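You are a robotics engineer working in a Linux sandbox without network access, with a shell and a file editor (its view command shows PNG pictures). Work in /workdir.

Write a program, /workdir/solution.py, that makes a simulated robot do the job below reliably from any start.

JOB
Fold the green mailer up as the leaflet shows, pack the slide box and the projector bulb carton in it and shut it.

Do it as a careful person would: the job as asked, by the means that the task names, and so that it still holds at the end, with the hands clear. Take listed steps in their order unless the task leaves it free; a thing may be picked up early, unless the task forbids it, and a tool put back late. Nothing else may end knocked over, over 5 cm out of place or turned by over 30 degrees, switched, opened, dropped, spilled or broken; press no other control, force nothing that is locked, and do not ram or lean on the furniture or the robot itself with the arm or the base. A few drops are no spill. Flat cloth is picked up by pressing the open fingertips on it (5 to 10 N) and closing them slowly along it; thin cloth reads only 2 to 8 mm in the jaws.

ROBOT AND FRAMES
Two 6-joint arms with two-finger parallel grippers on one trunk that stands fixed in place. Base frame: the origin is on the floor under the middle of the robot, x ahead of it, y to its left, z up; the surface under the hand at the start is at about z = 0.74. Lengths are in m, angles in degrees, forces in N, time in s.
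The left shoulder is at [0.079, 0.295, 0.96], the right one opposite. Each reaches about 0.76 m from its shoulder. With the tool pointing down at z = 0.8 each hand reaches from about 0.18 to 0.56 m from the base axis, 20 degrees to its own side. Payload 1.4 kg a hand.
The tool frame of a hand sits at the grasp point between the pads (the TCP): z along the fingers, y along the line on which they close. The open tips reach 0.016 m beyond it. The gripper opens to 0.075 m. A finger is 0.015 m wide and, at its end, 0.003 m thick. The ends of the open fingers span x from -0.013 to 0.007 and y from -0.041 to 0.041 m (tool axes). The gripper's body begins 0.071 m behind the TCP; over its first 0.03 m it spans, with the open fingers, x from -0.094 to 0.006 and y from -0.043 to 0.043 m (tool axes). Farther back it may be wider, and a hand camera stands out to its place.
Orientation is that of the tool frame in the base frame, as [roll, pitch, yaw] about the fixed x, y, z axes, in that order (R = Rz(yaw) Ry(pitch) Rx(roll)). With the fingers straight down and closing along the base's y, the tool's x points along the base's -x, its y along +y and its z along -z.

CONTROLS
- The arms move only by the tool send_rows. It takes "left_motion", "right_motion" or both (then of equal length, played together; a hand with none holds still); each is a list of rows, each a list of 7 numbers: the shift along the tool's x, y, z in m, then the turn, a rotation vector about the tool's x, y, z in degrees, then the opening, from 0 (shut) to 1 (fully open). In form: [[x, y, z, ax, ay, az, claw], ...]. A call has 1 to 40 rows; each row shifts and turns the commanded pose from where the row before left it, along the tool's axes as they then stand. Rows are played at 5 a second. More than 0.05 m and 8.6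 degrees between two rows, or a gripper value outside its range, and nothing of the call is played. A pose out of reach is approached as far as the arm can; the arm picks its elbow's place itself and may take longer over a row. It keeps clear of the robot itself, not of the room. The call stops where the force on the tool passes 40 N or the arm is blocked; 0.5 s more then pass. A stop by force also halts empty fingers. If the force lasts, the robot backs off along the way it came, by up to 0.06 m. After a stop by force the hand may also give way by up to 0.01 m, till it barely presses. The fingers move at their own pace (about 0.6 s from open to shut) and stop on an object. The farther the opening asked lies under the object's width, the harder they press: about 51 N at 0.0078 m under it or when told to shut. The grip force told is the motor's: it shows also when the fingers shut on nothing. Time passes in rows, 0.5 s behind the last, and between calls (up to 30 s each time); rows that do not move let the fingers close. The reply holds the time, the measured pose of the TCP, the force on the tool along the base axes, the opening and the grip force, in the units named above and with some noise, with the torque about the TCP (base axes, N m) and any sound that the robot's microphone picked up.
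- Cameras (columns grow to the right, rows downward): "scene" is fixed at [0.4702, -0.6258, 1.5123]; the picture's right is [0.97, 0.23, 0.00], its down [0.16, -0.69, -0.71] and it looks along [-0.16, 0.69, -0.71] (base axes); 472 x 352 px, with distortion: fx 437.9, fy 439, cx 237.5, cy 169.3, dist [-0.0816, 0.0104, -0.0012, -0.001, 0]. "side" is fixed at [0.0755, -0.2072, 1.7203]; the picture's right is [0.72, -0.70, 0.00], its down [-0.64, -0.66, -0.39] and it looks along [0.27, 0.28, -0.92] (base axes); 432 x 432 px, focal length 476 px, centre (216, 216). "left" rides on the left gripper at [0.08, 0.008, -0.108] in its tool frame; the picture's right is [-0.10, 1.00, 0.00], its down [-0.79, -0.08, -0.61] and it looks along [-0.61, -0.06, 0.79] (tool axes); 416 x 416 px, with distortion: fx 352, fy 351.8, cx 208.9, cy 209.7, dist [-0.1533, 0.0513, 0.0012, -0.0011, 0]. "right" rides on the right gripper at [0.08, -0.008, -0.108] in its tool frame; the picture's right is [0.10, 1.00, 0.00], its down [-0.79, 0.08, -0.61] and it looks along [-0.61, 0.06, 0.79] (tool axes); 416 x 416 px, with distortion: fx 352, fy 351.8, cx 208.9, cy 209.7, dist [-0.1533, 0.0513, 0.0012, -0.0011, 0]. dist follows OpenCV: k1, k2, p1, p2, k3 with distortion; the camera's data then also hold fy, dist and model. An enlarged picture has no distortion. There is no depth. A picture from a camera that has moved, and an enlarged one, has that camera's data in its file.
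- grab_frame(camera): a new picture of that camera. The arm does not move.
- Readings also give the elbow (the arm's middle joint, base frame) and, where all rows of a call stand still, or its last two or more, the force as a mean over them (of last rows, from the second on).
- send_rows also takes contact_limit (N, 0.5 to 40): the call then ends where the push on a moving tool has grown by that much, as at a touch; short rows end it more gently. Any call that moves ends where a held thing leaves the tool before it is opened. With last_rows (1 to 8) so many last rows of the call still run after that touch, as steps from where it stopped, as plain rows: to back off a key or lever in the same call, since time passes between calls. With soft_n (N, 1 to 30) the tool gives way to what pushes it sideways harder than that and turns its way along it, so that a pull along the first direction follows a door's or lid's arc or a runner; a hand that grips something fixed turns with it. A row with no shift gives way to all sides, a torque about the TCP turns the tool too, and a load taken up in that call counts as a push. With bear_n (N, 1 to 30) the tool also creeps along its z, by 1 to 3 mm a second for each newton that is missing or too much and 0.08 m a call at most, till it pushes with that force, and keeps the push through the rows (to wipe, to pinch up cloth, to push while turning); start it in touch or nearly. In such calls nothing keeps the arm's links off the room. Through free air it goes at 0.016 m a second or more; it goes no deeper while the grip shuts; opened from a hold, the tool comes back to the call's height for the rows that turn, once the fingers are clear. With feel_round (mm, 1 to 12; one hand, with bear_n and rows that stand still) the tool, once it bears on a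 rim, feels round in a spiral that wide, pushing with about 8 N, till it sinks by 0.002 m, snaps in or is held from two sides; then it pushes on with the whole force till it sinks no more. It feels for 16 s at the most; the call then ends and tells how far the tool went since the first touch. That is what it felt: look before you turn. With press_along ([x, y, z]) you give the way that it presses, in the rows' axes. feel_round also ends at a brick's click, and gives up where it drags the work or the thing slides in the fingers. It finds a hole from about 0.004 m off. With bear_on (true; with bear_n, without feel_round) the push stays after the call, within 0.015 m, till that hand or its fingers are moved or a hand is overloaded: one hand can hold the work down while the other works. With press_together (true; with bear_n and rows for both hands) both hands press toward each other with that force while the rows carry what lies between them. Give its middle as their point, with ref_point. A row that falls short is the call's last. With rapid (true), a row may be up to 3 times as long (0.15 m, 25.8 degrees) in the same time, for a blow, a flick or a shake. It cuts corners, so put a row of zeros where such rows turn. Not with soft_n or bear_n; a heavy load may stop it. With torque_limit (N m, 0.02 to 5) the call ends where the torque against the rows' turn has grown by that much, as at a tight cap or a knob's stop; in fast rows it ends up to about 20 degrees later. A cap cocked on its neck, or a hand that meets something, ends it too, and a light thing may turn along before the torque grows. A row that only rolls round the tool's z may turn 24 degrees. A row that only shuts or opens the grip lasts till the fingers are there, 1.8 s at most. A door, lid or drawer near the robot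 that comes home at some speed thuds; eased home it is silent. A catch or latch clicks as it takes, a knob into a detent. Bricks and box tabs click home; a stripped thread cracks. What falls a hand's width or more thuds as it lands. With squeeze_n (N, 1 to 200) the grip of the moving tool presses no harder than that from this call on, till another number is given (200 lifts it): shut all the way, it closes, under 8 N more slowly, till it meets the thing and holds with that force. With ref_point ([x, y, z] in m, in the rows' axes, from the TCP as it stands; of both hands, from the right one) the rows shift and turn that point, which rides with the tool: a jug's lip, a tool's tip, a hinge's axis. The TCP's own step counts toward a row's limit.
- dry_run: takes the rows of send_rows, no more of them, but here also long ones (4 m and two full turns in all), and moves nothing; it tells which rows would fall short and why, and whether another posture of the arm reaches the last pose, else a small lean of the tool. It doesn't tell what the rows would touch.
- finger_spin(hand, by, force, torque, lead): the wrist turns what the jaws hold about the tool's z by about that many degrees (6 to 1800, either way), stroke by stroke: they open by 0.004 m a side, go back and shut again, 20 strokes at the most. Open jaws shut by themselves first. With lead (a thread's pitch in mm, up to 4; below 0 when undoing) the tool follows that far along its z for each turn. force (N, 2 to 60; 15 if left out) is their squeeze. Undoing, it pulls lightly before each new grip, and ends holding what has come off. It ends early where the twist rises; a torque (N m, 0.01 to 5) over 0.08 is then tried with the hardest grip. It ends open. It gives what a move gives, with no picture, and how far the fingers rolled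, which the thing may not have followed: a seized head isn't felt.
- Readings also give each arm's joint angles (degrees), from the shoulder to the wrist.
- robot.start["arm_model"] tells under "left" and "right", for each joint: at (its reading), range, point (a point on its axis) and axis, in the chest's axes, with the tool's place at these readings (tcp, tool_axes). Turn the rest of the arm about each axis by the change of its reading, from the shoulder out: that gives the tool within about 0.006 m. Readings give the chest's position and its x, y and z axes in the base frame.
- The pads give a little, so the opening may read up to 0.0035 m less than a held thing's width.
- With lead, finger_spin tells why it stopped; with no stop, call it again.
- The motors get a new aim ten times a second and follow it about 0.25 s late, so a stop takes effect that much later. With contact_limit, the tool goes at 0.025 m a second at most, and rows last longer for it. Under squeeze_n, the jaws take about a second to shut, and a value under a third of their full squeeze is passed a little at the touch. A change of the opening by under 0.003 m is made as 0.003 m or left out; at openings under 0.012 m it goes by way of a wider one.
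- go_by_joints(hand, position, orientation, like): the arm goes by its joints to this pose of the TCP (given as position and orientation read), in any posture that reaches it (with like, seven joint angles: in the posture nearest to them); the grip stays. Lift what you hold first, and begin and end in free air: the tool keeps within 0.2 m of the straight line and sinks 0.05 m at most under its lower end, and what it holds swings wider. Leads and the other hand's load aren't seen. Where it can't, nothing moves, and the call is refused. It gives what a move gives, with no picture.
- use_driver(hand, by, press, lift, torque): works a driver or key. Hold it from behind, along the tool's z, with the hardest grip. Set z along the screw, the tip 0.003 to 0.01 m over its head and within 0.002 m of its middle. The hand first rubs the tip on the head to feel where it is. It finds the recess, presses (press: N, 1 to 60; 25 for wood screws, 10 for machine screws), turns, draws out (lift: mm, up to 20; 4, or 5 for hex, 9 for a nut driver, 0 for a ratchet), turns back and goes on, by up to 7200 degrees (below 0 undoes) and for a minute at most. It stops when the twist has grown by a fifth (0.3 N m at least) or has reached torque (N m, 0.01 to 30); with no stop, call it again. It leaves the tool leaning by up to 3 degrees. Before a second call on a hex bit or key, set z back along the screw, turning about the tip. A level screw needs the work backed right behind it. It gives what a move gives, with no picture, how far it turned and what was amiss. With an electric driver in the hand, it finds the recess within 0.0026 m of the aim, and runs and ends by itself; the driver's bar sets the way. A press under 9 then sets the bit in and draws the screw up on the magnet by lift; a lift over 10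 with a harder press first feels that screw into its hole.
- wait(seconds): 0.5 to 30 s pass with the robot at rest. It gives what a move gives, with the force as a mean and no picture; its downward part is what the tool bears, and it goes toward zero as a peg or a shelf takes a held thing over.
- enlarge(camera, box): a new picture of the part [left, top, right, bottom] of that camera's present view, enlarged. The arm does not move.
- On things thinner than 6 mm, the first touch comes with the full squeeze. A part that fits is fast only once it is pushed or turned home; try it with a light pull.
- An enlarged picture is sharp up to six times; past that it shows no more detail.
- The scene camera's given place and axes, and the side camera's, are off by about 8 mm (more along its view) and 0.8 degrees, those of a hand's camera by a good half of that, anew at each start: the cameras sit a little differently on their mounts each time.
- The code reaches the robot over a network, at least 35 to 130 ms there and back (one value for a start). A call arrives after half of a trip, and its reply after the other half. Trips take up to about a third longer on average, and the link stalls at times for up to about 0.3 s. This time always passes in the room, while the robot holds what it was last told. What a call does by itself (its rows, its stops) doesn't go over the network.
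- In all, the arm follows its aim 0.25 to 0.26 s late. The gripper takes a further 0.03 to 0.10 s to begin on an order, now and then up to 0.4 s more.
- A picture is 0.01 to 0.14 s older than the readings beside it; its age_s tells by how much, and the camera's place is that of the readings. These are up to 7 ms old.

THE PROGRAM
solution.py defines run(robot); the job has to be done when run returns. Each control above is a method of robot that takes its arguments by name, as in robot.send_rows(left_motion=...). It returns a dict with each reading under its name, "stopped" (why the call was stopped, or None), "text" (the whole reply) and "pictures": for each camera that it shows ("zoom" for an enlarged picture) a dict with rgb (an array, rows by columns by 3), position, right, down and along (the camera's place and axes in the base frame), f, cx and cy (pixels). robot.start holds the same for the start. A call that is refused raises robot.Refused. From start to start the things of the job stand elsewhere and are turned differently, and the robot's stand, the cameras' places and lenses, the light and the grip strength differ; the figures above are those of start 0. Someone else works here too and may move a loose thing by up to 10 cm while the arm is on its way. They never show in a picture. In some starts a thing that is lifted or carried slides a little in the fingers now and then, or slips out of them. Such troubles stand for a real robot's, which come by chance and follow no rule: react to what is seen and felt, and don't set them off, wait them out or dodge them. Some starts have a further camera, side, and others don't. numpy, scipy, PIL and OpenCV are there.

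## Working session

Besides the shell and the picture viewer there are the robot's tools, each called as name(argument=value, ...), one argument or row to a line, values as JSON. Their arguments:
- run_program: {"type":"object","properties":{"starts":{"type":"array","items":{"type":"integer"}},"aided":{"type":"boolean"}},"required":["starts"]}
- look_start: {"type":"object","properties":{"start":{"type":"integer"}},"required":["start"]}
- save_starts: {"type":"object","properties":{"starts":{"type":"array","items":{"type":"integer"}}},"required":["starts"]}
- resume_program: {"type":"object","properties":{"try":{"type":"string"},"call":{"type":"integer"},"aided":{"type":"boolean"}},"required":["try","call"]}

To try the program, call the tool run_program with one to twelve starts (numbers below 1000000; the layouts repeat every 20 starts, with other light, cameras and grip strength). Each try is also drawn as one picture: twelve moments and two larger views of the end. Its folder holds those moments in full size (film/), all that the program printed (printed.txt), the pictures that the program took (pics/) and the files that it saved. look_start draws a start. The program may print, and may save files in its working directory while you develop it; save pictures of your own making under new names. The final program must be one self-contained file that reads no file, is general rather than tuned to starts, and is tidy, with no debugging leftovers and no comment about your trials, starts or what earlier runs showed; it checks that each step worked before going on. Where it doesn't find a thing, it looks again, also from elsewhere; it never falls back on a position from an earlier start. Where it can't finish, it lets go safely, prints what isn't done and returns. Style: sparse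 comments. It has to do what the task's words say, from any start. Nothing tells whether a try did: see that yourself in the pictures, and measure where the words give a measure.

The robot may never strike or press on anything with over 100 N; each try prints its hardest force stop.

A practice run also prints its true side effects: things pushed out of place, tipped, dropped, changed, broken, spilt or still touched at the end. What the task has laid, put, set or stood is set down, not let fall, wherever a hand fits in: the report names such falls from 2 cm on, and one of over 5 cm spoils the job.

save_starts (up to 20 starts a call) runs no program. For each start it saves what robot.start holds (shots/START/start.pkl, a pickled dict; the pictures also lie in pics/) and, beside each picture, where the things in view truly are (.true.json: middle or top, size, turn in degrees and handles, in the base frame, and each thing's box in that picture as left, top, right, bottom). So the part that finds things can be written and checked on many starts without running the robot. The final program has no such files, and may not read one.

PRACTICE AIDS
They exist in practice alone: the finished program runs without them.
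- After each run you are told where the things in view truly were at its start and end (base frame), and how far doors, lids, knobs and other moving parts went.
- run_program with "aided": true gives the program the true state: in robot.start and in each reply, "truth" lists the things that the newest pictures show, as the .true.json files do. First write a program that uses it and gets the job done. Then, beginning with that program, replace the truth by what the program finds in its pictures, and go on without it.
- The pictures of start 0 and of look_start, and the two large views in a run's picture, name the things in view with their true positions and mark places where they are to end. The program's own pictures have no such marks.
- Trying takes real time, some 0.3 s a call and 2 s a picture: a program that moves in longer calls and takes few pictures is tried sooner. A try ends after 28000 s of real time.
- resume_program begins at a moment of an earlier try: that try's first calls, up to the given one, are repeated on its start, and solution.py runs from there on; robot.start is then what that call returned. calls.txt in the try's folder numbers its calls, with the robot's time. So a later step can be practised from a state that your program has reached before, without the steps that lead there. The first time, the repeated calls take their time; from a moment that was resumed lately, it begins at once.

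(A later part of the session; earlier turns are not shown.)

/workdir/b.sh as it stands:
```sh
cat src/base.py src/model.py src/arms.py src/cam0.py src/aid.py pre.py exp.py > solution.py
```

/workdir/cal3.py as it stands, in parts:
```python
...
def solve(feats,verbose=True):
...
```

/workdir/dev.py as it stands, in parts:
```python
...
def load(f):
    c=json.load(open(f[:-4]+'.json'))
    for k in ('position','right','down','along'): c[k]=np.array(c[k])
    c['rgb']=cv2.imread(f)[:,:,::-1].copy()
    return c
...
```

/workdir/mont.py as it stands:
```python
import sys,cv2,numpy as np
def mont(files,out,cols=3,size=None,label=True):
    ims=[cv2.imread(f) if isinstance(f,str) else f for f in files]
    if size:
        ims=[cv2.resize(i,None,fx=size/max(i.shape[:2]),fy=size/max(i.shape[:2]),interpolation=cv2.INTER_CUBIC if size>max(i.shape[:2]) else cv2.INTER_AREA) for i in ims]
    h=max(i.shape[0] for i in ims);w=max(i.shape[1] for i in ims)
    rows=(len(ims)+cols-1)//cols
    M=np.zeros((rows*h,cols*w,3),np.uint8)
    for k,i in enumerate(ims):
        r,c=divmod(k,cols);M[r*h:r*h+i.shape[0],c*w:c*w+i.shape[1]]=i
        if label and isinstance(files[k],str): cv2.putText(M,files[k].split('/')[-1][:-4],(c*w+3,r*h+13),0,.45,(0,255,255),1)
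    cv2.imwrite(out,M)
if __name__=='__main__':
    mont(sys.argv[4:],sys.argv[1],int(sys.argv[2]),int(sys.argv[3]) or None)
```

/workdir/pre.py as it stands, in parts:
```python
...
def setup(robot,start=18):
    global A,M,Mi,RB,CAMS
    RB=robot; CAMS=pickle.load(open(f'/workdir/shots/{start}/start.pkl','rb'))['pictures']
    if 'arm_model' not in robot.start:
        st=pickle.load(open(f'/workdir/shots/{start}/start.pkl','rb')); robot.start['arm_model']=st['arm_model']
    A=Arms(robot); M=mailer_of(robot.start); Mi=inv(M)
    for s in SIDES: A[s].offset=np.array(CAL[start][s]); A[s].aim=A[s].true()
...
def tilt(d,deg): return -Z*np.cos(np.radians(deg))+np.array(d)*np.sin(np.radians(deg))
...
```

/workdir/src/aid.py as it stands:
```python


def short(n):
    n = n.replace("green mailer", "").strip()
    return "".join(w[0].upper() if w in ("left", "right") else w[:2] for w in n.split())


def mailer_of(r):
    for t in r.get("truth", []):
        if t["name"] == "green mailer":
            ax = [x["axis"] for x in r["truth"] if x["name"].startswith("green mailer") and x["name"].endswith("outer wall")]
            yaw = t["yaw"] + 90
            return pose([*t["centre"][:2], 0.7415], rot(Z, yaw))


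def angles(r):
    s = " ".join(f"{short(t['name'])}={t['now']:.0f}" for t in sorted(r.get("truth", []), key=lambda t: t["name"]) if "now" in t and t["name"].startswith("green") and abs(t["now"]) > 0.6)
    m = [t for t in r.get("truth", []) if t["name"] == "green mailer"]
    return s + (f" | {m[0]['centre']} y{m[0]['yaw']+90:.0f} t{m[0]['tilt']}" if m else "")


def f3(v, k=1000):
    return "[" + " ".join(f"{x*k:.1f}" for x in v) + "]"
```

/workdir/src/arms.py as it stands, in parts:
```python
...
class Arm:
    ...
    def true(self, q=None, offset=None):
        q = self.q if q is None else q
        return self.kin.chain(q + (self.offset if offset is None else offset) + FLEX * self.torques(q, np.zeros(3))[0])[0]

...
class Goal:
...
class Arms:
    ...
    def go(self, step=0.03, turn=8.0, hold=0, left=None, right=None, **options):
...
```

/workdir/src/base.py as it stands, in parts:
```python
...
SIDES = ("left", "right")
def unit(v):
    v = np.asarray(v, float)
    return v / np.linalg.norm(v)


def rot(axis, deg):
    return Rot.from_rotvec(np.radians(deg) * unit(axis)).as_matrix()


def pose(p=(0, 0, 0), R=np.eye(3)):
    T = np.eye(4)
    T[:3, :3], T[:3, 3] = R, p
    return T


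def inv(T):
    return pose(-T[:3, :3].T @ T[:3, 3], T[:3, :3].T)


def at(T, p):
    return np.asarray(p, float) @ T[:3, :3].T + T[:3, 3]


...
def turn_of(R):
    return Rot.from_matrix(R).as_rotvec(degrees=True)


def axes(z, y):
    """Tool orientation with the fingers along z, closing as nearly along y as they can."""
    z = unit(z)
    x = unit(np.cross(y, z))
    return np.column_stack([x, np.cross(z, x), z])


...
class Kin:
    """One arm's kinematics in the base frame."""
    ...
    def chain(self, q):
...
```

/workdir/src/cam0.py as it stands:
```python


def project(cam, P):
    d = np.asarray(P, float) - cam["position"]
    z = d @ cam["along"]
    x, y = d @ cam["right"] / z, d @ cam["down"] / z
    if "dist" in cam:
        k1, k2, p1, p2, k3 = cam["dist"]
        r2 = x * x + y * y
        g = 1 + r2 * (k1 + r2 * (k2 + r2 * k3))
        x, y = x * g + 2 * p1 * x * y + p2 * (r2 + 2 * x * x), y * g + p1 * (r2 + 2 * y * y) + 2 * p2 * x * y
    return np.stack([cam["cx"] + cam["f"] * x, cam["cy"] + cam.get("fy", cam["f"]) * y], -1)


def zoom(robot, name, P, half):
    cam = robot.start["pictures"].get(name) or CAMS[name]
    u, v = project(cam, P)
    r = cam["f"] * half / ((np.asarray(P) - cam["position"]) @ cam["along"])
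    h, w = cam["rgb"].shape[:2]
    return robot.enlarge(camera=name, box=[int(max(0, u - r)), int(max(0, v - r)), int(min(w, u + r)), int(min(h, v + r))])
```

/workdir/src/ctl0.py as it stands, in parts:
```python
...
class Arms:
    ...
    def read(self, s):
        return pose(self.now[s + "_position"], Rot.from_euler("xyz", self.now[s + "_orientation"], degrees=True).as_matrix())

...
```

run_program(
  starts=[18],
  aided=true,
)

```text
start 18: the program ran to its end; ended at 0 s after 1 calls; force stops 0; side effects: none; picture: runs/015_start18/film.png
truly, at the start (base frame, m): green mailer middle [0.336, -0.103, 0.741], turned -91.0 degrees; slide box middle [0.49, 0.253, 0.749], turned -8.0 degrees; green mailer inside top [0.34, -0.103, 0.743], turned -91.0 degrees; projector bulb carton middle [0.543, -0.367, 0.749], turned -74.0 degrees; pump strainer middle [0.375, 0.65, 0.904], turned -90.0 degrees; pump housing middle [0.384, 0.642, 0.869], turned -90.0 degrees; pump gasket middle [0.375, 0.65, 0.841], turned -90.0 degrees; scrap tray middle [0.45, 0.415, 0.754], turned -90.0 degrees; worn impeller middle [0.27, 0.46, 0.753], turned -90.0 degrees; pump motor middle [0.375, 0.65, 0.828], turned -90.0 degrees; knurled panel nut middle [0.26, -0.551, 0.755], turned -90.0 degrees; knurled panel nut middle [0.26, -0.609, 0.755], turned -90.0 degrees; cartridge fuse middle [0.321, -0.58, 0.761], turned -90.0 degrees; cartridge fuse middle [0.369, -0.58, 0.761], turned -90.0 degrees; fuse parts board middle [0.35, -0.58, 0.752], turned -90.0 degrees; main plug middle [0.44, -0.58, 0.772], turned -90.0 degrees
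truly, at the end (base frame, m): green mailer middle [0.336, -0.103, 0.741], turned -91.0 degrees; slide box middle [0.49, 0.253, 0.749], turned -8.0 degrees; green mailer inside top [0.34, -0.103, 0.743], turned -91.0 degrees; projector bulb carton middle [0.543, -0.367, 0.749], turned -74.0 degrees; pump strainer middle [0.375, 0.65, 0.904], turned -90.0 degrees; pump housing middle [0.384, 0.642, 0.869], turned -90.0 degrees; pump gasket middle [0.375, 0.65, 0.841], turned -90.0 degrees; scrap tray middle [0.45, 0.415, 0.754], turned -90.0 degrees; worn impeller middle [0.27, 0.46, 0.753], turned -90.0 degrees; pump motor middle [0.375, 0.65, 0.828], turned -90.0 degrees; knurled panel nut middle [0.26, -0.551, 0.755], turned -90.0 degrees; knurled panel nut middle [0.26, -0.609, 0.755], turned -90.0 degrees; cartridge fuse middle [0.321, -0.58, 0.761], turned -90.0 degrees; cartridge fuse middle [0.369, -0.58, 0.761], turned -90.0 degrees; fuse parts board middle [0.35, -0.58, 0.752], turned -90.0 degrees; main plug middle [0.44, -0.58, 0.772], turned -90.0 degrees
{'stopped': None, 'text': "left hand would fall short: row 12, 13, 14, 15, 16, 17 (row 12: the arm would meet the robot's body; short by 0.022 m and 0.0 degrees; no clear posture reaches the last pose from here)", 'left hand would fall short': "row 12, 13, 14, 15, 16, 17 (row 12: the arm would meet the robot's body; short by 0.022 m and 0.0 degrees; no clear posture reaches the last pose from here)"}
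{'at': [-24.97, 25.29, 0.0, 80.57, 73.35, 90.91, -24.92], 'range': [[-148.0, 173.0], [-88.0, 118.0], [0.0, 0.0], [2.0, 175.0], [-88.0, 88.0], [2.0, 178.0], [-118.0, 118.0]], 'point': [[0.06, 0.3, -0.0409], [0.0781, 0.3084, 0.0], [0.0781, 0.3084, 0.0], [0.1804, 0.356, 0.2387], [0.4089, 0.4624, 0.2295], [0.4456, 0.4796, 0.156], [0.41, 0.4636, 0.1202]], 'axis': [[0.0, 0.0, -1.0], [-0.4221, 0.9065, 0.0], [0.0, 0.0, 0.0], [-0.4221, 0.9065, 0.0], [-0.4221, 0.9065, 0.0], [0.9065, 0.4221, 0.0137], [-0.0057, -0.0202, 0.9998]], 'slides': [False, False, False, False, False, False, False], 'tcp': [0.3667, 0.4662, -0.0111], 'tool_axes': [[-1.0, -0.001, -0.0057], [-0.0011, 0.9998, 0.0202], [0.0057, 0.0202, -0.9998]]}
```

```bash
cd /workdir; cat > exp.py <<'EOF'
def rows_for(C,Ts):
    out=[]
    for T in Ts:
        D=inv(C)@T; out.append([*map(float,D[:3,3]),*map(float,turn_of(D[:3,:3])),0.0]); C=T
    return out
def rndR(rng,a,p,maxt=80):
    while True:
        t=maxt*np.sqrt(rng.random()); az=rng.uniform(-180,180); yaw=rng.uniform(-120,120)
        R=rot(rot(Z,az)@X,t)@rot(Z,yaw)@axes(-Z,Y)
        q,m=a.kin.solve(pose(p,R),a.q,60)
        if m<1e-3 and np.all(q>a.kin.lo+6) and np.all(q<a.kin.hi-6): return R
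def main(robot):
    setup(robot)
    a=A['left']; b=A['right']; rng=np.random.default_rng(0); out=[]
    for i in range(300):
        y=rng.uniform(-.15,.25); z=rng.choice([rng.uniform(.75,.8),rng.uniform(.75,1.0)])
        R=rndR(rng,a,[.33,y,z])
        Ts=[pose([.4,y,.92],R),pose([.4,y,z],R)]+[pose([x,y,z],R) for x in np.arange(.39,.05,-.01)]
        r=robot.dry_run(left_motion=rows_for(a.cmd,Ts))
        out.append((Ts,None,r['text']))
    for i in range(400):
        p=np.array([rng.uniform(.33,.45),rng.uniform(-.1,.05),rng.uniform(.76,.85)])
        Rb=rndR(rng,b,p,50); B=pose(p,Rb)
        e=p+[rng.uniform(-.06,.06),0,rng.uniform(-.03,.06)]
        R=rndR(rng,a,e+[0,.08,0],60)
        Ts=[pose(e+[0,.3,0.05],R)]+[pose(e+[0,y,0],R) for y in np.arange(.3,-.06,-.01)]
        r=robot.dry_run(left_motion=rows_for(a.cmd,Ts),right_motion=rows_for(b.cmd,[B]*len(Ts)))
        out.append((Ts,B,r['text']))
    pickle.dump(out,open('dry.pkl','wb'))
    for o in out[:3]+out[-4:]: print(o[2][-250:])
EOF
sh b.sh
```

```text
(no output)
```

run_program(
  starts=[18],
  aided=true,
)

```text
start 18: the program ran to its end; ended at 119 s after 700 calls; force stops 0; side effects: none; picture: runs/016_start18/film.png
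truly, at the start (base frame, m): green mailer middle [0.336, -0.103, 0.741], turned -91.0 degrees; slide box middle [0.49, 0.253, 0.749], turned -8.0 degrees; green mailer inside top [0.34, -0.103, 0.743], turned -91.0 degrees; projector bulb carton middle [0.543, -0.367, 0.749], turned -74.0 degrees; pump strainer middle [0.375, 0.65, 0.904], turned -90.0 degrees; pump housing middle [0.384, 0.642, 0.869], turned -90.0 degrees; pump gasket middle [0.375, 0.65, 0.841], turned -90.0 degrees; scrap tray middle [0.45, 0.415, 0.754], turned -90.0 degrees; worn impeller middle [0.27, 0.46, 0.753], turned -90.0 degrees; pump motor middle [0.375, 0.65, 0.828], turned -90.0 degrees; knurled panel nut middle [0.26, -0.551, 0.755], turned -90.0 degrees; knurled panel nut middle [0.26, -0.609, 0.755], turned -90.0 degrees; cartridge fuse middle [0.321, -0.58, 0.761], turned -90.0 degrees; cartridge fuse middle [0.369, -0.58, 0.761], turned -90.0 degrees; fuse parts board middle [0.35, -0.58, 0.752], turned -90.0 degrees; main plug middle [0.44, -0.58, 0.772], turned -90.0 degrees
truly, at the end (base frame, m): green mailer middle [0.336, -0.103, 0.741], turned -91.0 degrees; slide box middle [0.49, 0.253, 0.749], turned -8.0 degrees; green mailer inside top [0.34, -0.103, 0.743], turned -91.0 degrees; projector bulb carton middle [0.543, -0.367, 0.749], turned -74.0 degrees; pump strainer middle [0.375, 0.65, 0.904], turned -90.0 degrees; pump housing middle [0.384, 0.642, 0.869], turned -90.0 degrees; pump gasket middle [0.375, 0.65, 0.841], turned -90.0 degrees; scrap tray middle [0.45, 0.415, 0.754], turned -90.0 degrees; worn impeller middle [0.27, 0.46, 0.753], turned -90.0 degrees; pump motor middle [0.375, 0.65, 0.828], turned -90.0 degrees; knurled panel nut middle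 [0.26, -0.551, 0.755], turned -90.0 degrees; knurled panel nut middle [0.26, -0.609, 0.755], turned -90.0 degrees; cartridge fuse middle [0.321, -0.58, 0.761], turned -90.0 degrees; cartridge fuse middle [0.369, -0.58, 0.761], turned -90.0 degrees; fuse parts board middle [0.35, -0.58, 0.752], turned -90.0 degrees; main plug middle [0.44, -0.58, 0.772], turned -90.0 degrees
left hand would fall short: row 1, 2, 3, 4, 25, 26, 27, 28, 29, 30, 31, 32, 33, 34, 35, 36 (row 1: joint 4 at its end (1 is at the shoulder); short by 0.272 m and 58.0 degrees; no clear posture reaches the last pose from here)
left hand would fall short: row 1, 20, 21, 22, 23, 24, 25, 26, 27, 28, 29, 30, 31, 32, 33, 34, 35, 36 (row 1: joint 4 at its end (1 is at the shoulder); short by 0.25 m and 83.0 degrees; no clear posture reaches the last pose from here)
 2, 10, 11, 12, 13, 14, 15, 16, 17, 18, 19, 20, 21, 22, 23, 24, 25, 26, 27, 28, 29, 30, 31, 32, 33, 34, 35, 36 (row 1: the arm can't take that pose from this posture; short by 0.026 m and 2.0 degrees; no clear posture reaches the last pose from here)
left hand would fall short: row 27, 28, 29, 30, 31, 32, 33, 34, 35, 36, 37 (row 27: the arm would meet the other arm; short by 0.009 m and 0.0 degrees; another posture of the arm reaches the last pose)
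left hand would fall short: row 18, 19, 20, 21, 22, 23, 24, 25, 26, 27, 28, 29, 30, 31, 32, 33, 34, 35, 36, 37 (row 18: the arm would meet the other arm; short by 0.004 m and 0.0 degrees; another posture of the arm reaches the last pose)
left hand would fall short: row 21, 22, 23, 24, 25, 26, 27, 28, 29, 30, 31, 32, 33, 34, 35, 36, 37 (row 21: the arm would meet the other arm; short by 0.01 m and 0.0 degrees; another posture of the arm reaches the last pose)
left hand would fall short: row 31, 32, 33, 34, 35, 36, 37 (row 31: the arm would meet the other arm; short by 0.01 m and 0.0 degrees; another posture of the arm reaches the last pose)
```

```bash
cd /workdir; cat > dry1.py <<'EOF'
import pickle,re,numpy as np,collections
exec(open('src/base.py').read())
D=pickle.load(open('runs/016_start18/dry.pkl','rb'))
S1=[];S2=[];why=collections.Counter()
for Ts,B,t in D:
    if 'right hand' in t: why['right']+=1; continue
    m=re.search(r"left hand would fall short: row ([\d, ]+) \(row (\d+): (.*?); short by ([\d.]+) m and ([\d.]+) deg",t)
    if not m: why['none']+=1; continue
    k=int(m[2]); why[m[3]]+=1
    if k<3 or float(m[5])>1 or float(m[4])>.0125: continue
    T=Ts[k-1].copy(); T[:3,3]+=unit(Ts[k-2][:3,3]-T[:3,3])*float(m[4])
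    if "robot's body" in m[3] and B is None: S1.append(T)
    if 'other arm' in m[3] and B is not None: S2.append((T,B))
print(why,len(S1),len(S2))
pickle.dump((S1,S2),open('v/dry.pkl','wb'))
S1.sort(key=lambda T:T[2,3])
for T in S1[::4]: print((T[:3,3]*1000).round(), 'z',T[:3,2].round(2),'x',T[:3,0].round(2),'cam',(at(T,[.08,.008,-.108])*1000).round(),'wrist',(at(T,[-.044,0,-.131])*1000).round(),(at(T,[-.044,0,-.2])*1000).round())
EOF
python3 dry1.py
```

```text
Counter({'the arm would meet the other arm': 304, "the arm would meet the robot's body": 212, 'joint 4 at its end (1 is at the shoulder)': 97, 'none': 47, 'joint 6 at its end (1 is at the shoulder)': 21, 'right': 8, "the arm can't take that pose from this posture": 5, 'joint 3 at its end (1 is at the shoulder)': 4, 'joint 2 at its end (1 is at the shoulder)': 1, 'joint 4, 6 at its end (1 is at the shoulder)': 1}) 200 280
[281. -55. 750.] z [ 0.16 -0.62 -0.77] x [-0.88 -0.44  0.17] cam [190. -18. 842.] wrist [299.  46. 844.] [287.  88. 897.]
[338. -89. 753.] z [ 0.93  0.06 -0.37] x [-0.37  0.08 -0.92] cam [208. -82. 720.] wrist [ 233. -101.  843.] [ 169. -105.  868.]
[219. 193. 754.] z [ 0.06 -0.76 -0.65] x [-0.22 -0.65  0.73] cam [187. 223. 881.] wrist [221. 320. 807.] [216. 372. 852.]
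[271. 187. 754.] z [ 0.05 -0.65 -0.76] x [-0.99  0.04 -0.1 ] cam [187. 267. 823.] wrist [308. 271. 857.] [305. 316. 909.]
[347.  67. 756.] z [ 0.89  0.25 -0.39] x [-0.05 -0.79 -0.61] cam [244. -19. 743.] wrist [233.  68. 834.] [172.  51. 861.]
[226. 197. 757.] z [ 0.31  0.74 -0.59] x [-0.53  0.65  0.54] cam [157. 170. 869.] wrist [209.  71. 811.] [188.  19. 851.]
[316.  39. 758.] z [ 0.72  0.04 -0.69] x [0.07 0.99 0.12] cam [249. 113. 848.] wrist [219. -10. 843.] [169. -12. 891.]
[319. 111. 759.] z [ 0.62 -0.33 -0.71] x [-0.71 -0.63 -0.32] cam [193. 103. 805.] wrist [269. 182. 866.] [226. 205. 915.]
[306.  50. 760.] z [ 0.68 -0.35 -0.65] x [-0.46 -0.89  0.  ] cam [192.  19. 824.] wrist [237. 135. 845.] [191. 159. 889.]
[219. 213. 761.] z [ 0.13 -0.85 -0.5 ] x [-0.75  0.24 -0.61] cam [150. 329. 761.] wrist [235. 314. 854.] [225. 373. 889.]
[310. -46. 762.] z [ 0.46  0.11 -0.88] x [-0.82 -0.32 -0.47] cam [192. -77. 819.] wrist [286. -47. 898.] [254. -55. 959.]
[ 344. -130.  763.] z [ 0.79 -0.35 -0.51] x [ 0.3   0.94 -0.17] cam [287. -18. 811.] wrist [ 227. -126.  838.] [ 173. -102.  873.]
[245. 121. 764.] z [ 0.35 -0.21 -0.91] x [-0.32 -0.94  0.09] cam [174.  70. 867.] wrist [213. 190. 880.] [188. 205. 943.]
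[299. 112. 765.] z [ 0.79 -0.35 -0.5 ] x [-0.24  0.57 -0.78] cam [199. 202. 759.] wrist [206. 133. 865.] [151. 157. 900.]
[297.  -3. 767.] z [ 0.29 -0.64 -0.71] x [-0.95 -0.12 -0.28] cam [190.  62. 817.] wrist [301.  86. 873.] [281. 130. 922.]
[252. 179. 771.] z [ 0.1   0.09 -0.99] x [0.19 0.98 0.11] cam [264. 246. 887.] wrist [230. 124. 896.] [223. 118. 964.]
[242. -78. 772.] z [ 0.01 -0.42 -0.91] x [-0.74  0.61 -0.29] cam [187.  21. 844.] wrist [273. -51. 904.] [272. -22. 966.]
[244. 125. 773.] z [ 0.27 -0.87 -0.42] x [-0.83  0.01 -0.55] cam [152. 224. 768.] wrist [246. 239. 852.] [227. 298. 881.]
[246. 215. 775.] z [-0.25  0.17 -0.95] x [0.46 0.89 0.03] cam [317. 265. 878.] wrist [259. 154. 898.] [276. 143. 964.]
[322. 139. 777.] z [ 0.77  0.57 -0.3 ] x [-0.64  0.6  -0.48] cam [188. 130. 777.] wrist [250.  38. 838.] [197.  -2. 858.]
[390.  30. 778.] z [ 0.96 -0.16 -0.25] x [-0.26 -0.08 -0.96] cam [267.  48. 727.] wrist [277.  54. 853.] [211.  65. 870.]
[371.  18. 780.] z [ 0.92 -0.11 -0.39] x [ 0.04  0.98 -0.18] cam [279. 110. 814.] wrist [249. -10. 838.] [186.  -3. 865.]
[312.  16. 781.] z [ 0.67 -0.09 -0.73] x [-0.53 -0.75 -0.4 ] cam [193. -30. 824.] wrist [247.  60. 894.] [200.  66. 945.]
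[351. -57. 783.] z [ 0.95  0.12 -0.27] x [-0.15 -0.59 -0.8 ] cam [ 234. -111.  744.] wrist [233. -48. 853.] [167. -57. 872.]
[249. -15. 783.] z [-0.03 -0.64 -0.76] x [ 0.35  0.71 -0.61] cam [287. 109. 819.] wrist [237.  38. 910.] [239.  82. 963.]
[191.  11. 786.] z [-0.3  -0.93 -0.2 ] x [-0.86  0.35 -0.36] cam [158. 141. 771.] wrist [268. 118. 828.] [289. 182. 841.]
[ 215. -108.  787.] z [-0.22 -0.94 -0.28] x [-0.11  0.3  -0.95] cam [237.  16. 739.] wrist [249.   1. 864.] [264.  66. 883.]
[356. -77. 789.] z [ 0.86 -0.28 -0.43] x [0.34 0.94 0.06] cam [294.  27. 848.] wrist [229. -82. 843.] [170. -62. 873.]
[219.  55. 791.] z [ 0.07 -0.86 -0.5 ] x [-0.66 -0.42  0.63] cam [153. 117. 891.] wrist [239. 186. 829.] [235. 246. 864.]
[278. 160. 793.] z [ 0.24 -0.43 -0.87] x [-0.94  0.1  -0.31] cam [178. 222. 858.] wrist [288. 212. 920.] [271. 242. 980.]
[196. -39. 794.] z [-0.46 -0.85 -0.27] x [-0.85  0.33  0.4 ] cam [175.  83. 849.] wrist [294.  57. 812.] [325. 116. 831.]
[254. 174. 795.] z [ 0.   -0.96 -0.27] x [-0.85 -0.15  0.5 ] cam [182. 268. 859.] wrist [291. 306. 809.] [291. 372. 828.]
[199. -90. 799.] z [-0.44 -0.84 -0.32] x [-0.71  0.54 -0.45] cam [194.  44. 790.] wrist [288.  -4. 860.] [318.  54. 882.]
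[202. -87. 800.] z [-0.35 -0.63 -0.69] x [-0.48 -0.51  0.72] cam [196. -54. 930.] wrist [270.  19. 858.] [294.  62. 906.]
[291. 149. 817.] z [ 0.83  0.49 -0.25] x [-0.24 -0.09 -0.97] cam [178.  96. 767.] wrist [192.  89. 893.] [135.  55. 910.]
[245. 162. 823.] z [ 0.37  0.68 -0.63] x [-0.28  0.73  0.62] cam [190. 147. 945.] wrist [209.  41. 879.] [184.  -6. 923.]
[214. 170. 836.] z [ 0.12 -0.86 -0.5 ] x [-0.97 -0.2   0.11] cam [122. 250. 892.] wrist [242. 291. 897.] [234. 350. 932.]
[275. -20. 841.] z [ 0.78  0.44 -0.45] x [-0.49  0.87 -0.01] cam [154.   4. 896.] wrist [ 194. -116.  901.] [ 141. -146.  931.]
[ 294. -146.  850.] z [ 0.6  -0.56 -0.57] x [-0.54  0.24 -0.81] cam [191. -60. 846.] wrist [239. -83. 960.] [ 198.  -45. 1000.]
[160. -71. 856.] z [ 0.06 -0.85 -0.53] x [-0.92  0.16 -0.37] cam [ 83.  38. 877.] wrist [192.  33. 941.] [188.  91. 977.]
[279.  11. 866.] z [ 0.77  0.48 -0.43] x [-0.34  0.87  0.35] cam [173.  29. 947.] wrist [194. -89. 907.] [ 141. -122.  937.]
[164. 173. 872.] z [ 0.57  0.56 -0.6 ] x [-0.74  0.03 -0.68] cam [ 40. 122. 886.] wrist [121.  99. 980.] [  82.   60. 1022.]
[131.  -6. 882.] z [ 0.69  0.24 -0.69] x [-0.69 -0.09 -0.72] cam [ -0. -31. 899.] wrist [  71.  -33. 1004.] [  24.  -49. 1051.]
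[259. 183. 889.] z [ 0.56  0.76 -0.34] x [-0.3   0.56  0.77] cam [181. 144. 991.] wrist [199.  59. 899.] [160.   7. 922.]
[115. 201. 902.] z [ 0.73  0.41 -0.55] x [-0.64  0.69 -0.34] cam [-13. 217. 940.] wrist [ 48. 118. 989.] [  -2.   90. 1027.]
[121.  83. 915.] z [ 0.63  0.47 -0.62] x [0.09 0.75 0.66] cam [  67.   88. 1038.] wrist [ 35. -12. 967.] [  -9.  -44. 1010.]
[207. 244. 936.] z [ 0.41  0.08 -0.91] x [-0.09 -0.99 -0.13] cam [ 148.  157. 1021.] wrist [ 157.  277. 1061.] [ 128.  271. 1123.]
[200. 163. 957.] z [ 0.04 -0.94 -0.33] x [-0.9  -0.18  0.41] cam [ 120.  253. 1018.] wrist [234. 295. 982.] [ 231.  360. 1005.]
[149. 202. 969.] z [ 0.13 -0.11 -0.99] x [-0.24 -0.97  0.08] cam [ 108.  138. 1080.] wrist [ 143.  259. 1095.] [ 134.  266. 1163.]
[ 71. -70. 981.] z [-0.05 -0.57 -0.82] x [-0.89 -0.34  0.3 ] cam [   2.  -29. 1089.] wrist [ 117.   20. 1075.] [ 121.   60. 1131.]
```

```bash
cd /workdir; cat > exp.py <<'EOF'
def main(robot):
    setup(robot)
    cam=CAMS['scene']; print(cam['position'],cam['along'])
    P=np.array([.40,0.0,.95]); d=unit(P-cam['position']); out=[]
    h=unit([d[1],-d[0],0]); 
    if h[0]<0: h=-h
    up=np.cross(h,d); up*=np.sign(up[2])
    for R,g in ((axes(-up,d),0),(axes(-up,d),.075),(axes(-up,h),0),(axes(-up,h),.075),(axes(-up,-h),.075),(axes(-up,-d),.075)):
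        T=pose(P,R)
        q,m=A['right'].kin.solve(T,A['right'].q,80)
        print(q.round(),m)
        if m>1e-3: continue
        A.go(right=Goal(T,g),hold=3)
        z=zoom(robot,'scene',at(T,[0,0,-.09]),.17)
        out.append((A['right'].true(),A['right'].q,g,z['pictures']['zoom']))
    pickle.dump(out,open('grip.pkl','wb'))
EOF
sh b.sh
```

```text
(no output)
```

run_program(
  starts=[18],
  aided=true,
)

```text
start 18: the program ran to its end; ended at 15 s after 8 calls; force stops 0; side effects: none; picture: runs/017_start18/film.png
truly, at the start (base frame, m): green mailer middle [0.336, -0.103, 0.741], turned -91.0 degrees; slide box middle [0.49, 0.253, 0.749], turned -8.0 degrees; green mailer inside top [0.34, -0.103, 0.743], turned -91.0 degrees; projector bulb carton middle [0.543, -0.367, 0.749], turned -74.0 degrees; pump strainer middle [0.375, 0.65, 0.904], turned -90.0 degrees; pump housing middle [0.384, 0.642, 0.869], turned -90.0 degrees; pump gasket middle [0.375, 0.65, 0.841], turned -90.0 degrees; scrap tray middle [0.45, 0.415, 0.754], turned -90.0 degrees; worn impeller middle [0.27, 0.46, 0.753], turned -90.0 degrees; pump motor middle [0.375, 0.65, 0.828], turned -90.0 degrees; knurled panel nut middle [0.26, -0.551, 0.755], turned -90.0 degrees; knurled panel nut middle [0.26, -0.609, 0.755], turned -90.0 degrees; cartridge fuse middle [0.321, -0.58, 0.761], turned -90.0 degrees; cartridge fuse middle [0.369, -0.58, 0.761], turned -90.0 degrees; fuse parts board middle [0.35, -0.58, 0.752], turned -90.0 degrees; main plug middle [0.44, -0.58, 0.772], turned -90.0 degrees
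truly, at the end (base frame, m): green mailer middle [0.336, -0.103, 0.741], turned -91.0 degrees; slide box middle [0.49, 0.253, 0.749], turned -8.0 degrees; green mailer inside top [0.34, -0.103, 0.743], turned -91.0 degrees; projector bulb carton middle [0.543, -0.367, 0.749], turned -74.0 degrees; pump strainer middle [0.375, 0.65, 0.904], turned -90.0 degrees; pump housing middle [0.384, 0.642, 0.869], turned -90.0 degrees; green mailer left back ear middle [0.421, -0.002, 0.741], turned to 0.0 degrees (shut 90.0, open 0.0); green mailer left outer wall middle [0.338, 0.013, 0.741], turned to -0.0 degrees (shut 90.0, open 0.0); pump gasket middle [0.375, 0.65, 0.841], turned -90.0 degrees; green mailer left wall top middle [0.339, 0.049, 0.741], turned to -0.0 degrees (shut 90.0, open 0.0); scrap tray middle [0.45, 0.415, 0.754], turned -90.0 degrees; worn impeller middle [0.27, 0.46, 0.753], turned -90.0 degrees; green mailer left lid wing middle [0.504, -0.01, 0.741], turned to 0.0 degrees (shut 90.0, open 0.0); green mailer back wall middle [0.42, -0.105, 0.741], turned to -0.0 degrees (shut 90.0, open 0.0); green mailer left inner wall middle [0.34, 0.084, 0.741], turned to -0.0 degrees (shut 90.0, open 0.0); pump motor middle [0.375, 0.65, 0.828], turned -90.0 degrees
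truly, parts that move: green mailer left back ear turns from 90 (shut) to 0 (open) degrees: 0 at the start, 0 to 0 on the way, 0 at the end; green mailer left outer wall turns from 90 (shut) to 0 (open) degrees: -0 at the start, -0 to -0 on the way, -0 at the end; green mailer left wall top turns from 90 (shut) to 0 (open) degrees: -0 at the start, -0 to -0 on the way, -0 at the end; green mailer back wall turns from 90 (shut) to 0 (open) degrees: -0 at the start, -0 to -0 on the way, -0 at the end; green mailer left lid wing turns from 90 (shut) to 0 (open) degrees: 0 at the start, 0 to 0 on the way, 0 at the end; green mailer left inner wall turns from 90 (shut) to 0 (open) degrees: -0 at the start, -0 to -0 on the way, -0 at the end
[0.6854 0.6132 1.5347] [-0.3218 -0.6345 -0.7027]
[  41.    7.  117.   18.   74. -109.] 0.00012575290248290254
[  41.    7.  117.   18.   74. -109.] 7.63417816355935e-05
[  36.    3.  133.    7.   71. -118.] 0.1814730387797382
[  36.    3.  133.    7.   71. -118.] 0.1814730387797382
[ 37.  16.  99.  27.  72. -22.] 6.843524116298288e-06
[ 29.  17. 104.  24.  67.  61.] 1.1143666760606828e-05
```

```bash
cd /workdir; cat > g1.py <<'EOF'
import pickle
exec(open('src/base.py').read()); exec(open('src/cam0.py').read())
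from mont import mont
D=pickle.load(open('runs/017_start18/grip.pkl','rb'))
ims=[]
for (T,q,g,c),(ax,pl) in zip(D,((0,0),(0,0),(1,-.044),(0,0))):
    # resample onto the tool plane
    s=2.0; a=np.arange(-130,130,1/s)/1000; z=np.arange(-280,40,1/s)/1000
    aa,zz=np.meshgrid(a,z)
    P=np.stack([aa,0*aa+pl,zz] if ax==0 else [0*aa+pl,aa,zz],-1)
    uv=project(c,at(T,P)).astype(np.float32)
    im=cv2.remap(c['rgb'][...,::-1].copy(),uv[...,0],uv[...,1],cv2.INTER_CUBIC)
    im=(255*(im/255)**.6).astype(np.uint8)
    for k in range(-120,121,20):
        x=int((k+130)*s); im[::4,x]=(0,255,255); cv2.putText(im,str(k),(x-12,12),0,.35,(0,0,255))
    for k in range(-280,41,20):
        y=min(int((k+280)*s),im.shape[0]-1); im[y,::4]=(0,255,255); cv2.putText(im,str(k),(0,y),0,.35,(0,0,255))
    ims.append(im)
mont([ims[0],ims[2],ims[3]],'v/a.png',3)
EOF
python3 g1.py
```

```text
(no output)
```

View /workdir/v/a.png

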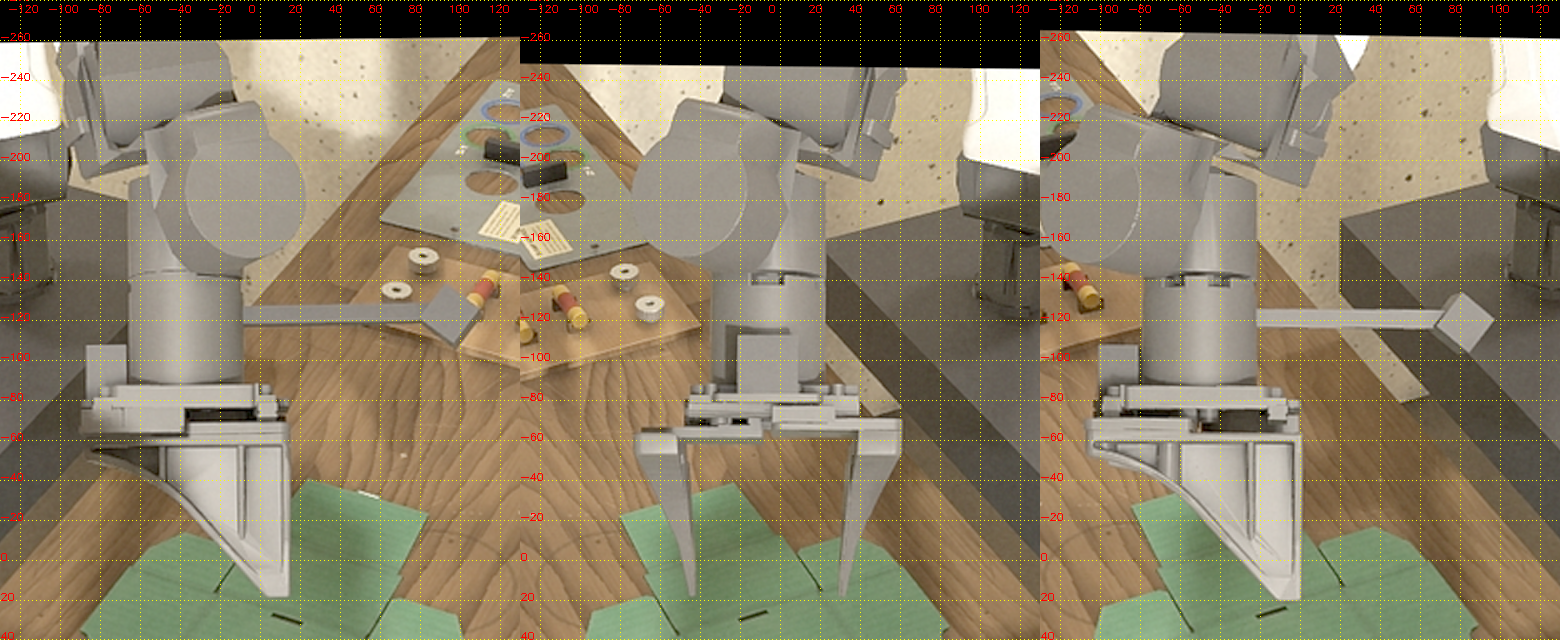

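```bash
cd /workdir; cat > dry2.py <<'EOF'
import pickle
exec(open('src/base.py').read())
from scipy.spatial import cKDTree
from scipy.spatial.distance import cdist
st=pickle.load(open('shots/18/start.pkl','rb'))
K={s:Kin(st['arm_model'][s],pose(st['chest position'])) for s in SIDES}
S1,S2=pickle.load(open('v/dry.pkl','rb'))
def line(a,b,r,step=8):
    a,b=np.array(a,float),np.array(b,float); n=max(2,int(np.linalg.norm(b-a)/step)+1)
    return np.c_[np.linspace(a,b,n),np.full(n,r)]
def hand(gap,sign):
    P={}
    f=[]
    for z,x0 in ((15,-5),(10,-11),(4,-17),(-3,-24),(-11,-32),(-20,-41),(-30,-52),(-40,-66),(-52,-96)):
        t=2.5+.28*(16-z); r=t/2
        for s in (1,-1): f.append(line([6-r,s*(gap/2+r),z],[x0+r,s*(gap/2+r),z],r))
    P['finger']=np.vstack(f)
    P['rail']=np.vstack([line([-84,y,-74],[-8,y,-74],14,12) for y in (-30,-10,10,30)])
    P['box']=line([-85,-5,-97],[-85,5,-97],12)
    P['cyl']=line([-44,0,-100],[-44,0,-170],29,15)
    P['stalk']=line([-15,0,-122],[80,8*sign,-122],6)
    P['cam']=line([88,8*sign,-121],[88,8*sign,-121],17)
    return {k:v/1000 for k,v in P.items()}
def body(s,T):
    k=K[s]; q,m=k.solve(T,k.q0,80); F,p,a=k.chain(q)
    P={n:np.c_[at(T,v[:,:3]),v[:,3]] for n,v in hand(0,1 if s=='left' else -1).items()}
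    w=at(T,[-.044,0,-.186])
    P['m5']=line(w*1e3,(w-a[4]*.055)*1e3,30,15)/1e3
    P['j4']=line(p[3]*1e3,p[4]*1e3,32,15)/1e3
    P['fore']=line(p[2]*1e3,p[3]*1e3,32,15)/1e3
    P['upper']=line(p[1]*1e3,p[2]*1e3,35,15)/1e3
    return P,q,p,a
if __name__=='__main__':
    import collections
    P,q,p,a=body('left',S2[0][0]); T=S2[0][0]; print((at(inv(T),p)*1000).round(),q.round(), (a@T[:3,:3]).round(2))
    R=collections.defaultdict(list)
    for T,B in S2:
        a=body('left',T)[0]; b=body('right',B)[0]
        d={(i,j):(cdist(a[i][:,:3],b[j][:,:3])-a[i][:,3:]-b[j][:,3]).min() for i in a for j in b}
        k=min(d,key=d.get); R[tuple(sorted(k))].append(d[k]*1000)
    for k,v in sorted(R.items(),key=lambda kv:-len(kv[1])): print(k,len(v),np.percentile(v,[0,25,50,75,100]).round())
    def sd(P,lo,hi):
        d=np.maximum(lo-P[:,:3],P[:,:3]-hi); return (np.linalg.norm(np.maximum(d,0),axis=1)+np.minimum(d.max(1),0)-P[:,3]).min()
    Bs=[body('left',T)[0] for T in S1]
    def res(x): return [min(sd(v,np.array([-.3,-.5,x[1]]),np.array([x[0],.5,x[2]])) for k,v in b.items() if k!='upper')-x[3] for b in Bs]
    r=least_squares(res,[.15,.8,.85,.01],loss='soft_l1',f_scale=.003,diff_step=1e-3); print(r.x,np.percentile(r.fun*1000,[0,5,25,50,75,95,100]).round())
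EOF
python3 dry2.py
```

```text
[[ 215. -300. -266.]
 [ 176. -296. -289.]
 [ -58. -227. -390.]
 [ -73.  -38. -223.]
 [ -76.   24. -166.]
 [ -44.   -0. -131.]] [ 24.  39. 104.  16.  50. -37.] [[ 0.65  0.27  0.71]
 [ 0.46  0.61 -0.65]
 [ 0.46  0.61 -0.65]
 [ 0.46  0.61 -0.65]
 [-0.8   0.6  -0.  ]
 [ 0.   -0.   -1.  ]]
('finger', 'rail') 57 [-22. -18. -11.   1.  47.]
('rail', 'rail') 54 [-26. -22. -11.   7.  26.]
('j4', 'm5') 21 [ 8. 14. 23. 26. 39.]
('m5', 'rail') 20 [ 7. 32. 42. 45. 51.]
('cam', 'j4') 15 [-7. -3. -0. 18. 25.]
('finger', 'finger') 14 [-20. -13. -11.  -3.   6.]
('j4', 'rail') 13 [ 6. 12. 21. 24. 43.]
('cam', 'cyl') 12 [-40. -20. -12.  -1.  22.]
('cam', 'm5') 11 [-10.   9.  13.  21.  26.]
('cyl', 'finger') 7 [-32. -29. -27. -24.  11.]
('m5', 'm5') 7 [10. 11. 18. 22. 29.]
('cam', 'rail') 6 [-23. -17. -10.  -5.  20.]
('box', 'rail') 5 [-25.  -8.  -2.   6.  27.]
('cyl', 'rail') 5 [-36. -35. -28. -25. -23.]
('j4', 'j4') 5 [26. 30. 30. 30. 33.]
('finger', 'j4') 5 [-2. -1. 31. 32. 33.]
('cam', 'cam') 3 [5. 6. 7. 8. 9.]
('rail', 'stalk') 3 [-15. -12.  -9.  -2.   5.]
('box', 'finger') 3 [13. 14. 16. 27. 39.]
('cam', 'stalk') 3 [-18. -16. -13.  -9.  -5.]
('fore', 'j4') 2 [-4. -2. -1.  1.  3.]
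('box', 'm5') 2 [16. 17. 18. 20. 21.]
('cyl', 'm5') 1 [17. 17. 17. 17. 17.]
('box', 'j4') 1 [16. 16. 16. 16. 16.]
('finger', 'stalk') 1 [-0. -0. -0. -0. -0.]
('finger', 'm5') 1 [-0. -0. -0. -0. -0.]
('box', 'cam') 1 [10. 10. 10. 10. 10.]
('box', 'stalk') 1 [-12. -12. -12. -12. -12.]
('j4', 'stalk') 1 [29. 29. 29. 29. 29.]
[0.09841981 0.83067384 0.8363452  0.06501515] [-50. -33. -10.  -0.  17.  56.  75.]
```

```bash
cd /workdir; sed -i 's/w=at(T,\[-.044,0,-.186\])/w=at(T,[-.044,0,-.166])/; s/(w-a\[4\]\*.055)\*1e3/(w+a[4]*.042)*1e3/' dry2.py; python3 dry2.py | head -28; python3 dry2.py | tail -1
```

```text
[[ 215. -300. -266.]
 [ 176. -296. -289.]
 [ -58. -227. -390.]
 [ -73.  -38. -223.]
 [ -76.   24. -166.]
 [ -44.   -0. -131.]] [ 24.  39. 104.  16.  50. -37.] [[ 0.65  0.27  0.71]
 [ 0.46  0.61 -0.65]
 [ 0.46  0.61 -0.65]
 [ 0.46  0.61 -0.65]
 [-0.8   0.6  -0.  ]
 [ 0.   -0.   -1.  ]]
('finger', 'rail') 59 [-22. -18. -11.   3.  47.]
('rail', 'rail') 54 [-26. -22. -11.   7.  26.]
('j4', 'rail') 33 [ 6. 22. 40. 53. 62.]
('cam', 'j4') 20 [-7. -1. 12. 26. 31.]
('finger', 'finger') 13 [-20. -13. -11.  -7.   6.]
('j4', 'j4') 13 [22. 30. 32. 38. 44.]
('cam', 'cyl') 9 [-40. -24. -17.  -9.  22.]
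('j4', 'm5') 8 [24. 25. 30. 33. 37.]
('cam', 'm5') 8 [-7. -4.  0. 17. 25.]
('cyl', 'finger') 7 [-32. -29. -27. -24.  11.]
('box', 'rail') 7 [-25.  -5.   6.  20.  27.]
('cam', 'rail') 7 [-23. -16.  -7.   8.  26.]
('finger', 'j4') 6 [-2.  3. 15. 18. 33.]
('cyl', 'rail') 5 [-36. -35. -28. -25. -23.]
('cam', 'cam') 3 [5. 6. 7. 8. 9.]
('box', 'j4') 3 [16. 22. 29. 30. 31.]
('rail', 'stalk') 3 [-15. -12.  -9.  -2.   5.]
[-0.14930467  1.17383317  0.49966238  0.47237406] [-75. -19.  -7.   0.   8.  43.  81.]
```

```bash
cd /workdir; cat > dry3.py <<'EOF'
import pickle
exec(open('src/base.py').read())
st=pickle.load(open('shots/18/start.pkl','rb'))
K={s:Kin(st['arm_model'][s],pose(st['chest position'])) for s in SIDES}
S1,S2=pickle.load(open('v/dry.pkl','rb'))
def fr(s,Ts):
    k=K[s]; out=[]
    for T in Ts:
        q,m=k.solve(T,k.q0,80); F,p,a=k.chain(q)
        f=unit(p[3]-p[2]); L3=pose(p[3],np.c_[f,a[3],np.cross(f,a[3])])
        w=at(T,[-.044,0,-.166]); L4=pose(w,np.c_[a[4],a[3],np.cross(a[4],a[3])]); L5=pose(w,np.c_[a[4],a[5],np.cross(a[4],a[5])])
        out.append([T,L5,L4,L3])
    return np.array(out)
FA=fr('left',[t for t,b in S2]); FB=fr('right',[b for t,b in S2]); FC=fr('left',S1)
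print(at(inv(FA[0,2]),FA[0,3][:3,3]))
# capsule: frame, a, b, r
C0=[(0,[-44,0,-166],[-44,0,-70],25),(0,[-30,0,-60],[0,0,-10],12),(0,[88,0,-121],[60,0,-121],20),(2,[0,0,0],[40,0,0],45),(2,[40,0,70],[20,0,70],45),(3,[0,0,0],[-250,0,0],40)]
x0=np.array([[*a,*b,r] for f,a,b,r in C0],float); fi=[c[0] for c in C0]
S=np.linspace(0,1,7)[:,None]
def pts(F,x):
    P=[];r=[]
    for f,c in zip(fi,x):
        L=(c[:3]+S*(c[3:6]-c[:3]))/1e3
        P.append(np.einsum('nij,kj->nki',F[:,f,:3,:3],L)+F[:,f,None,:3,3]); r+=[c[6]/1e3]*len(S)
    return np.concatenate(P,1),np.array(r)
def res(v,info=False):
    x=v[:-5].reshape(-1,7); A,r=pts(FA,x); B,_=pts(FB,x); C,_=pts(FC,x)
    d=np.linalg.norm(A[:,:,None]-B[:,None],axis=3)-r[:,None]-r
    xp,z0,z1,mg,_=v[-5:]/1e3
    e=np.stack([C[...,0]-xp,np.maximum(z0-C[...,2],C[...,2]-z1)],-1); e=np.linalg.norm(np.maximum(e,0),axis=-1)+np.minimum(e.max(-1),0)-r-mg
    if info: return d,e
    return np.r_[d.min((1,2))*1e3,e.min(1)*1e3,(x-x0).ravel()*.02]
best=None; rng=np.random.default_rng(0)
v=np.r_[x0.ravel(),150,810,850,5,0]
for it in range(6):
    r=least_squares(res,v+rng.normal(0,8*(it>0),len(v)),loss='soft_l1',f_scale=2,max_nfev=40)
    if best is None or r.cost<best.cost: best=r; v=r.x
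    print(r.cost)
print(v[:-5].reshape(-1,7).round(),v[-5:].round())
n=len(S2); print(np.percentile(best.fun[:n],[0,5,25,50,75,95,100]).round(1),np.percentile(best.fun[n:n+len(S1)],[0,5,25,50,75,95,100]).round(1))
EOF
time python3 dry3.py
```

```text
[-2.94411440e-05  1.23142863e-04  7.43136429e-02]
6000.9377703942255
4936.496153702932
5004.69615146821
4876.432018984778
4764.97051237476
4809.871121978375
[[ -88.  -82.  -70. -111.   29.  -95.    6.]
 [ -11.  -86.  -68.   28.   53.   84.    8.]
 [ 120.    4. -139.   -7.   -6.  -35.    5.]
 [ -72.    8.   -2.   77.  -16.    7.   25.]
 [ 101.  -12.   81.  -27.  -42.   23.    9.]
 [  14.    8.  -32. -223.  -60.   15.   36.]] [ 251.  660.  988. -110.   -5.]
[-21.2  -9.4  -3.1  -0.1   3.2  10.7  23.4] [-57.9 -17.4  -3.1  -0.    5.2  32.8  57.1]
real	4m50.089s
user	4m16.251s
sys	0m49.059s
```

```bash
cd /workdir; export OMP_NUM_THREADS=1; cat > dry4.py <<'EOF'
src=open('dry3.py').read().split('# capsule')[0]; exec(src)
def segd(a,b,c,d):
    u,v,w=b-a,d-c,a-c
    A,B,C,D,E=(u*u).sum(-1)+1e-12,(u*v).sum(-1),(v*v).sum(-1)+1e-12,(u*w).sum(-1),(v*w).sum(-1)
    s=np.clip((B*E-C*D)/(A*C-B*B+1e-14),0,1); t=np.clip((B*s+E)/C,0,1); s=np.clip((B*t-D)/A,0,1)
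    return np.linalg.norm(w+s[...,None]*u-t[...,None]*v,axis=-1)
def P(F,f,p): return F[:,f,:3,:3]@(np.array(p)/1e3)+F[:,f,:3,3]
def caps(F,v):
    a=[P(F,0,v[0:3]),P(F,2,v[6:9]),P(F,3,v[12:15]),P(F,0,v[15:18])]
    b=[P(F,0,v[3:6]),P(F,2,v[9:12]),P(F,3,[-245,0,v[14]]),P(F,0,v[18:21])]
    return np.stack(a,1),np.stack(b,1),v[21:25]/1e3
def dd(v):
    a,b,r=caps(FA,v); c,d,_=caps(FB,v)
    return (segd(a[:,:,None],b[:,:,None],c[:,None],d[:,None])-r[:,None]-r)*1e3
v0=np.array([0,0,-166,0,0,-20, 0,0,0,0,0,74, 0,0,0, 88,0,-121,80,0,-121, 35,50,40,15.])
rng=np.random.default_rng(0); best=None;v=v0
for it in range(30):
    r=least_squares(lambda v:np.r_[dd(v).min((1,2)),(v-v0)*.01],(v if it%2 else v0)+rng.normal(0,20*(it>0),len(v))*(np.arange(25)<21),loss='soft_l1',f_scale=2,max_nfev=40)
    if best is None or r.cost<best.cost: best=r; v=r.x; print(it,r.cost)
print(v.round()); print(np.percentile(dd(v).min((1,2)),[0,5,25,50,75,95,100]).round(1))
import collections; print(collections.Counter(tuple(sorted(divmod(int(x.argmin()),4))) for x in dd(v)))
EOF
time python3 dry4.py
```

```text
[-2.94411440e-05  1.23142863e-04  7.43136429e-02]
0 4546.575754801403
1 4432.101175286434
2 2787.733801330547
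5 2586.6418788078786
7 2539.3667529983154
13 2429.0195013656516
15 2193.8059712532076
17 1768.9090166842366
19 1766.0185723069574
21 1689.7348218028678
23 1600.9331222828664
27 1564.3794539103587
[-366.  140.  -63.  221. -191. -112.  274.  -44.  -13. -395.    7.  -47.
  341. -120.   67.  268.    4. -148. -403.   26.   28.    2.    4.    2.
    3.]
[-7.3 -4.5 -2.7 -0.   2.8 13.9 32.8]
Counter({(0, 3): 54, (1, 2): 44, (1, 1): 35, (1, 3): 30, (0, 1): 28, (3, 3): 26, (0, 0): 24, (0, 2): 15, (2, 2): 13, (2, 3): 11})
real	0m31.823s
user	0m30.925s
sys	0m0.218s
```

```bash
cd /workdir; cat > exp.py <<'EOF'
import re
def rows_for(C,Ts):
    out=[]
    for T in Ts:
        D=inv(C)@T; out.append([*map(float,D[:3,3]),*map(float,turn_of(D[:3,:3])),0.0]); C=T
    return out
def main(robot):
    setup(robot)
    a=A['left']; b=A['right']
    def probe(B,R,e):
        ys=np.arange(.3,-.08,-.01)
        Ts=[pose(e+[0,y,0],R) for y in ys]
        t=robot.dry_run(left_motion=rows_for(a.cmd,Ts),right_motion=rows_for(b.cmd,[B]*len(Ts)))['text']
        m=re.search(r"left hand would fall short: row ([\d, ]+) \(row (\d+): (.*?); short by ([\d.]+) m",t)
        if not m: return '   -'
        if 'other' not in m[3] or 'right hand' in t: return '   ?'
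        return '%4.0f'%((ys[int(m[2])-1]+float(m[4]))*1000)
    p=np.array([.40,-.05,.80])
    for tl in (0,30):
      print('tilt',tl)
      for dz in (-40,0,40,80,120):
        print(dz,*[probe(pose(p,axes(tilt(Y,tl),Y)),axes(tilt(-Y,tl),Y),p+np.array([dx,0,dz])/1000) for dx in range(-140,141,20)])
EOF
sh b.sh
```

```text
(no output)
```

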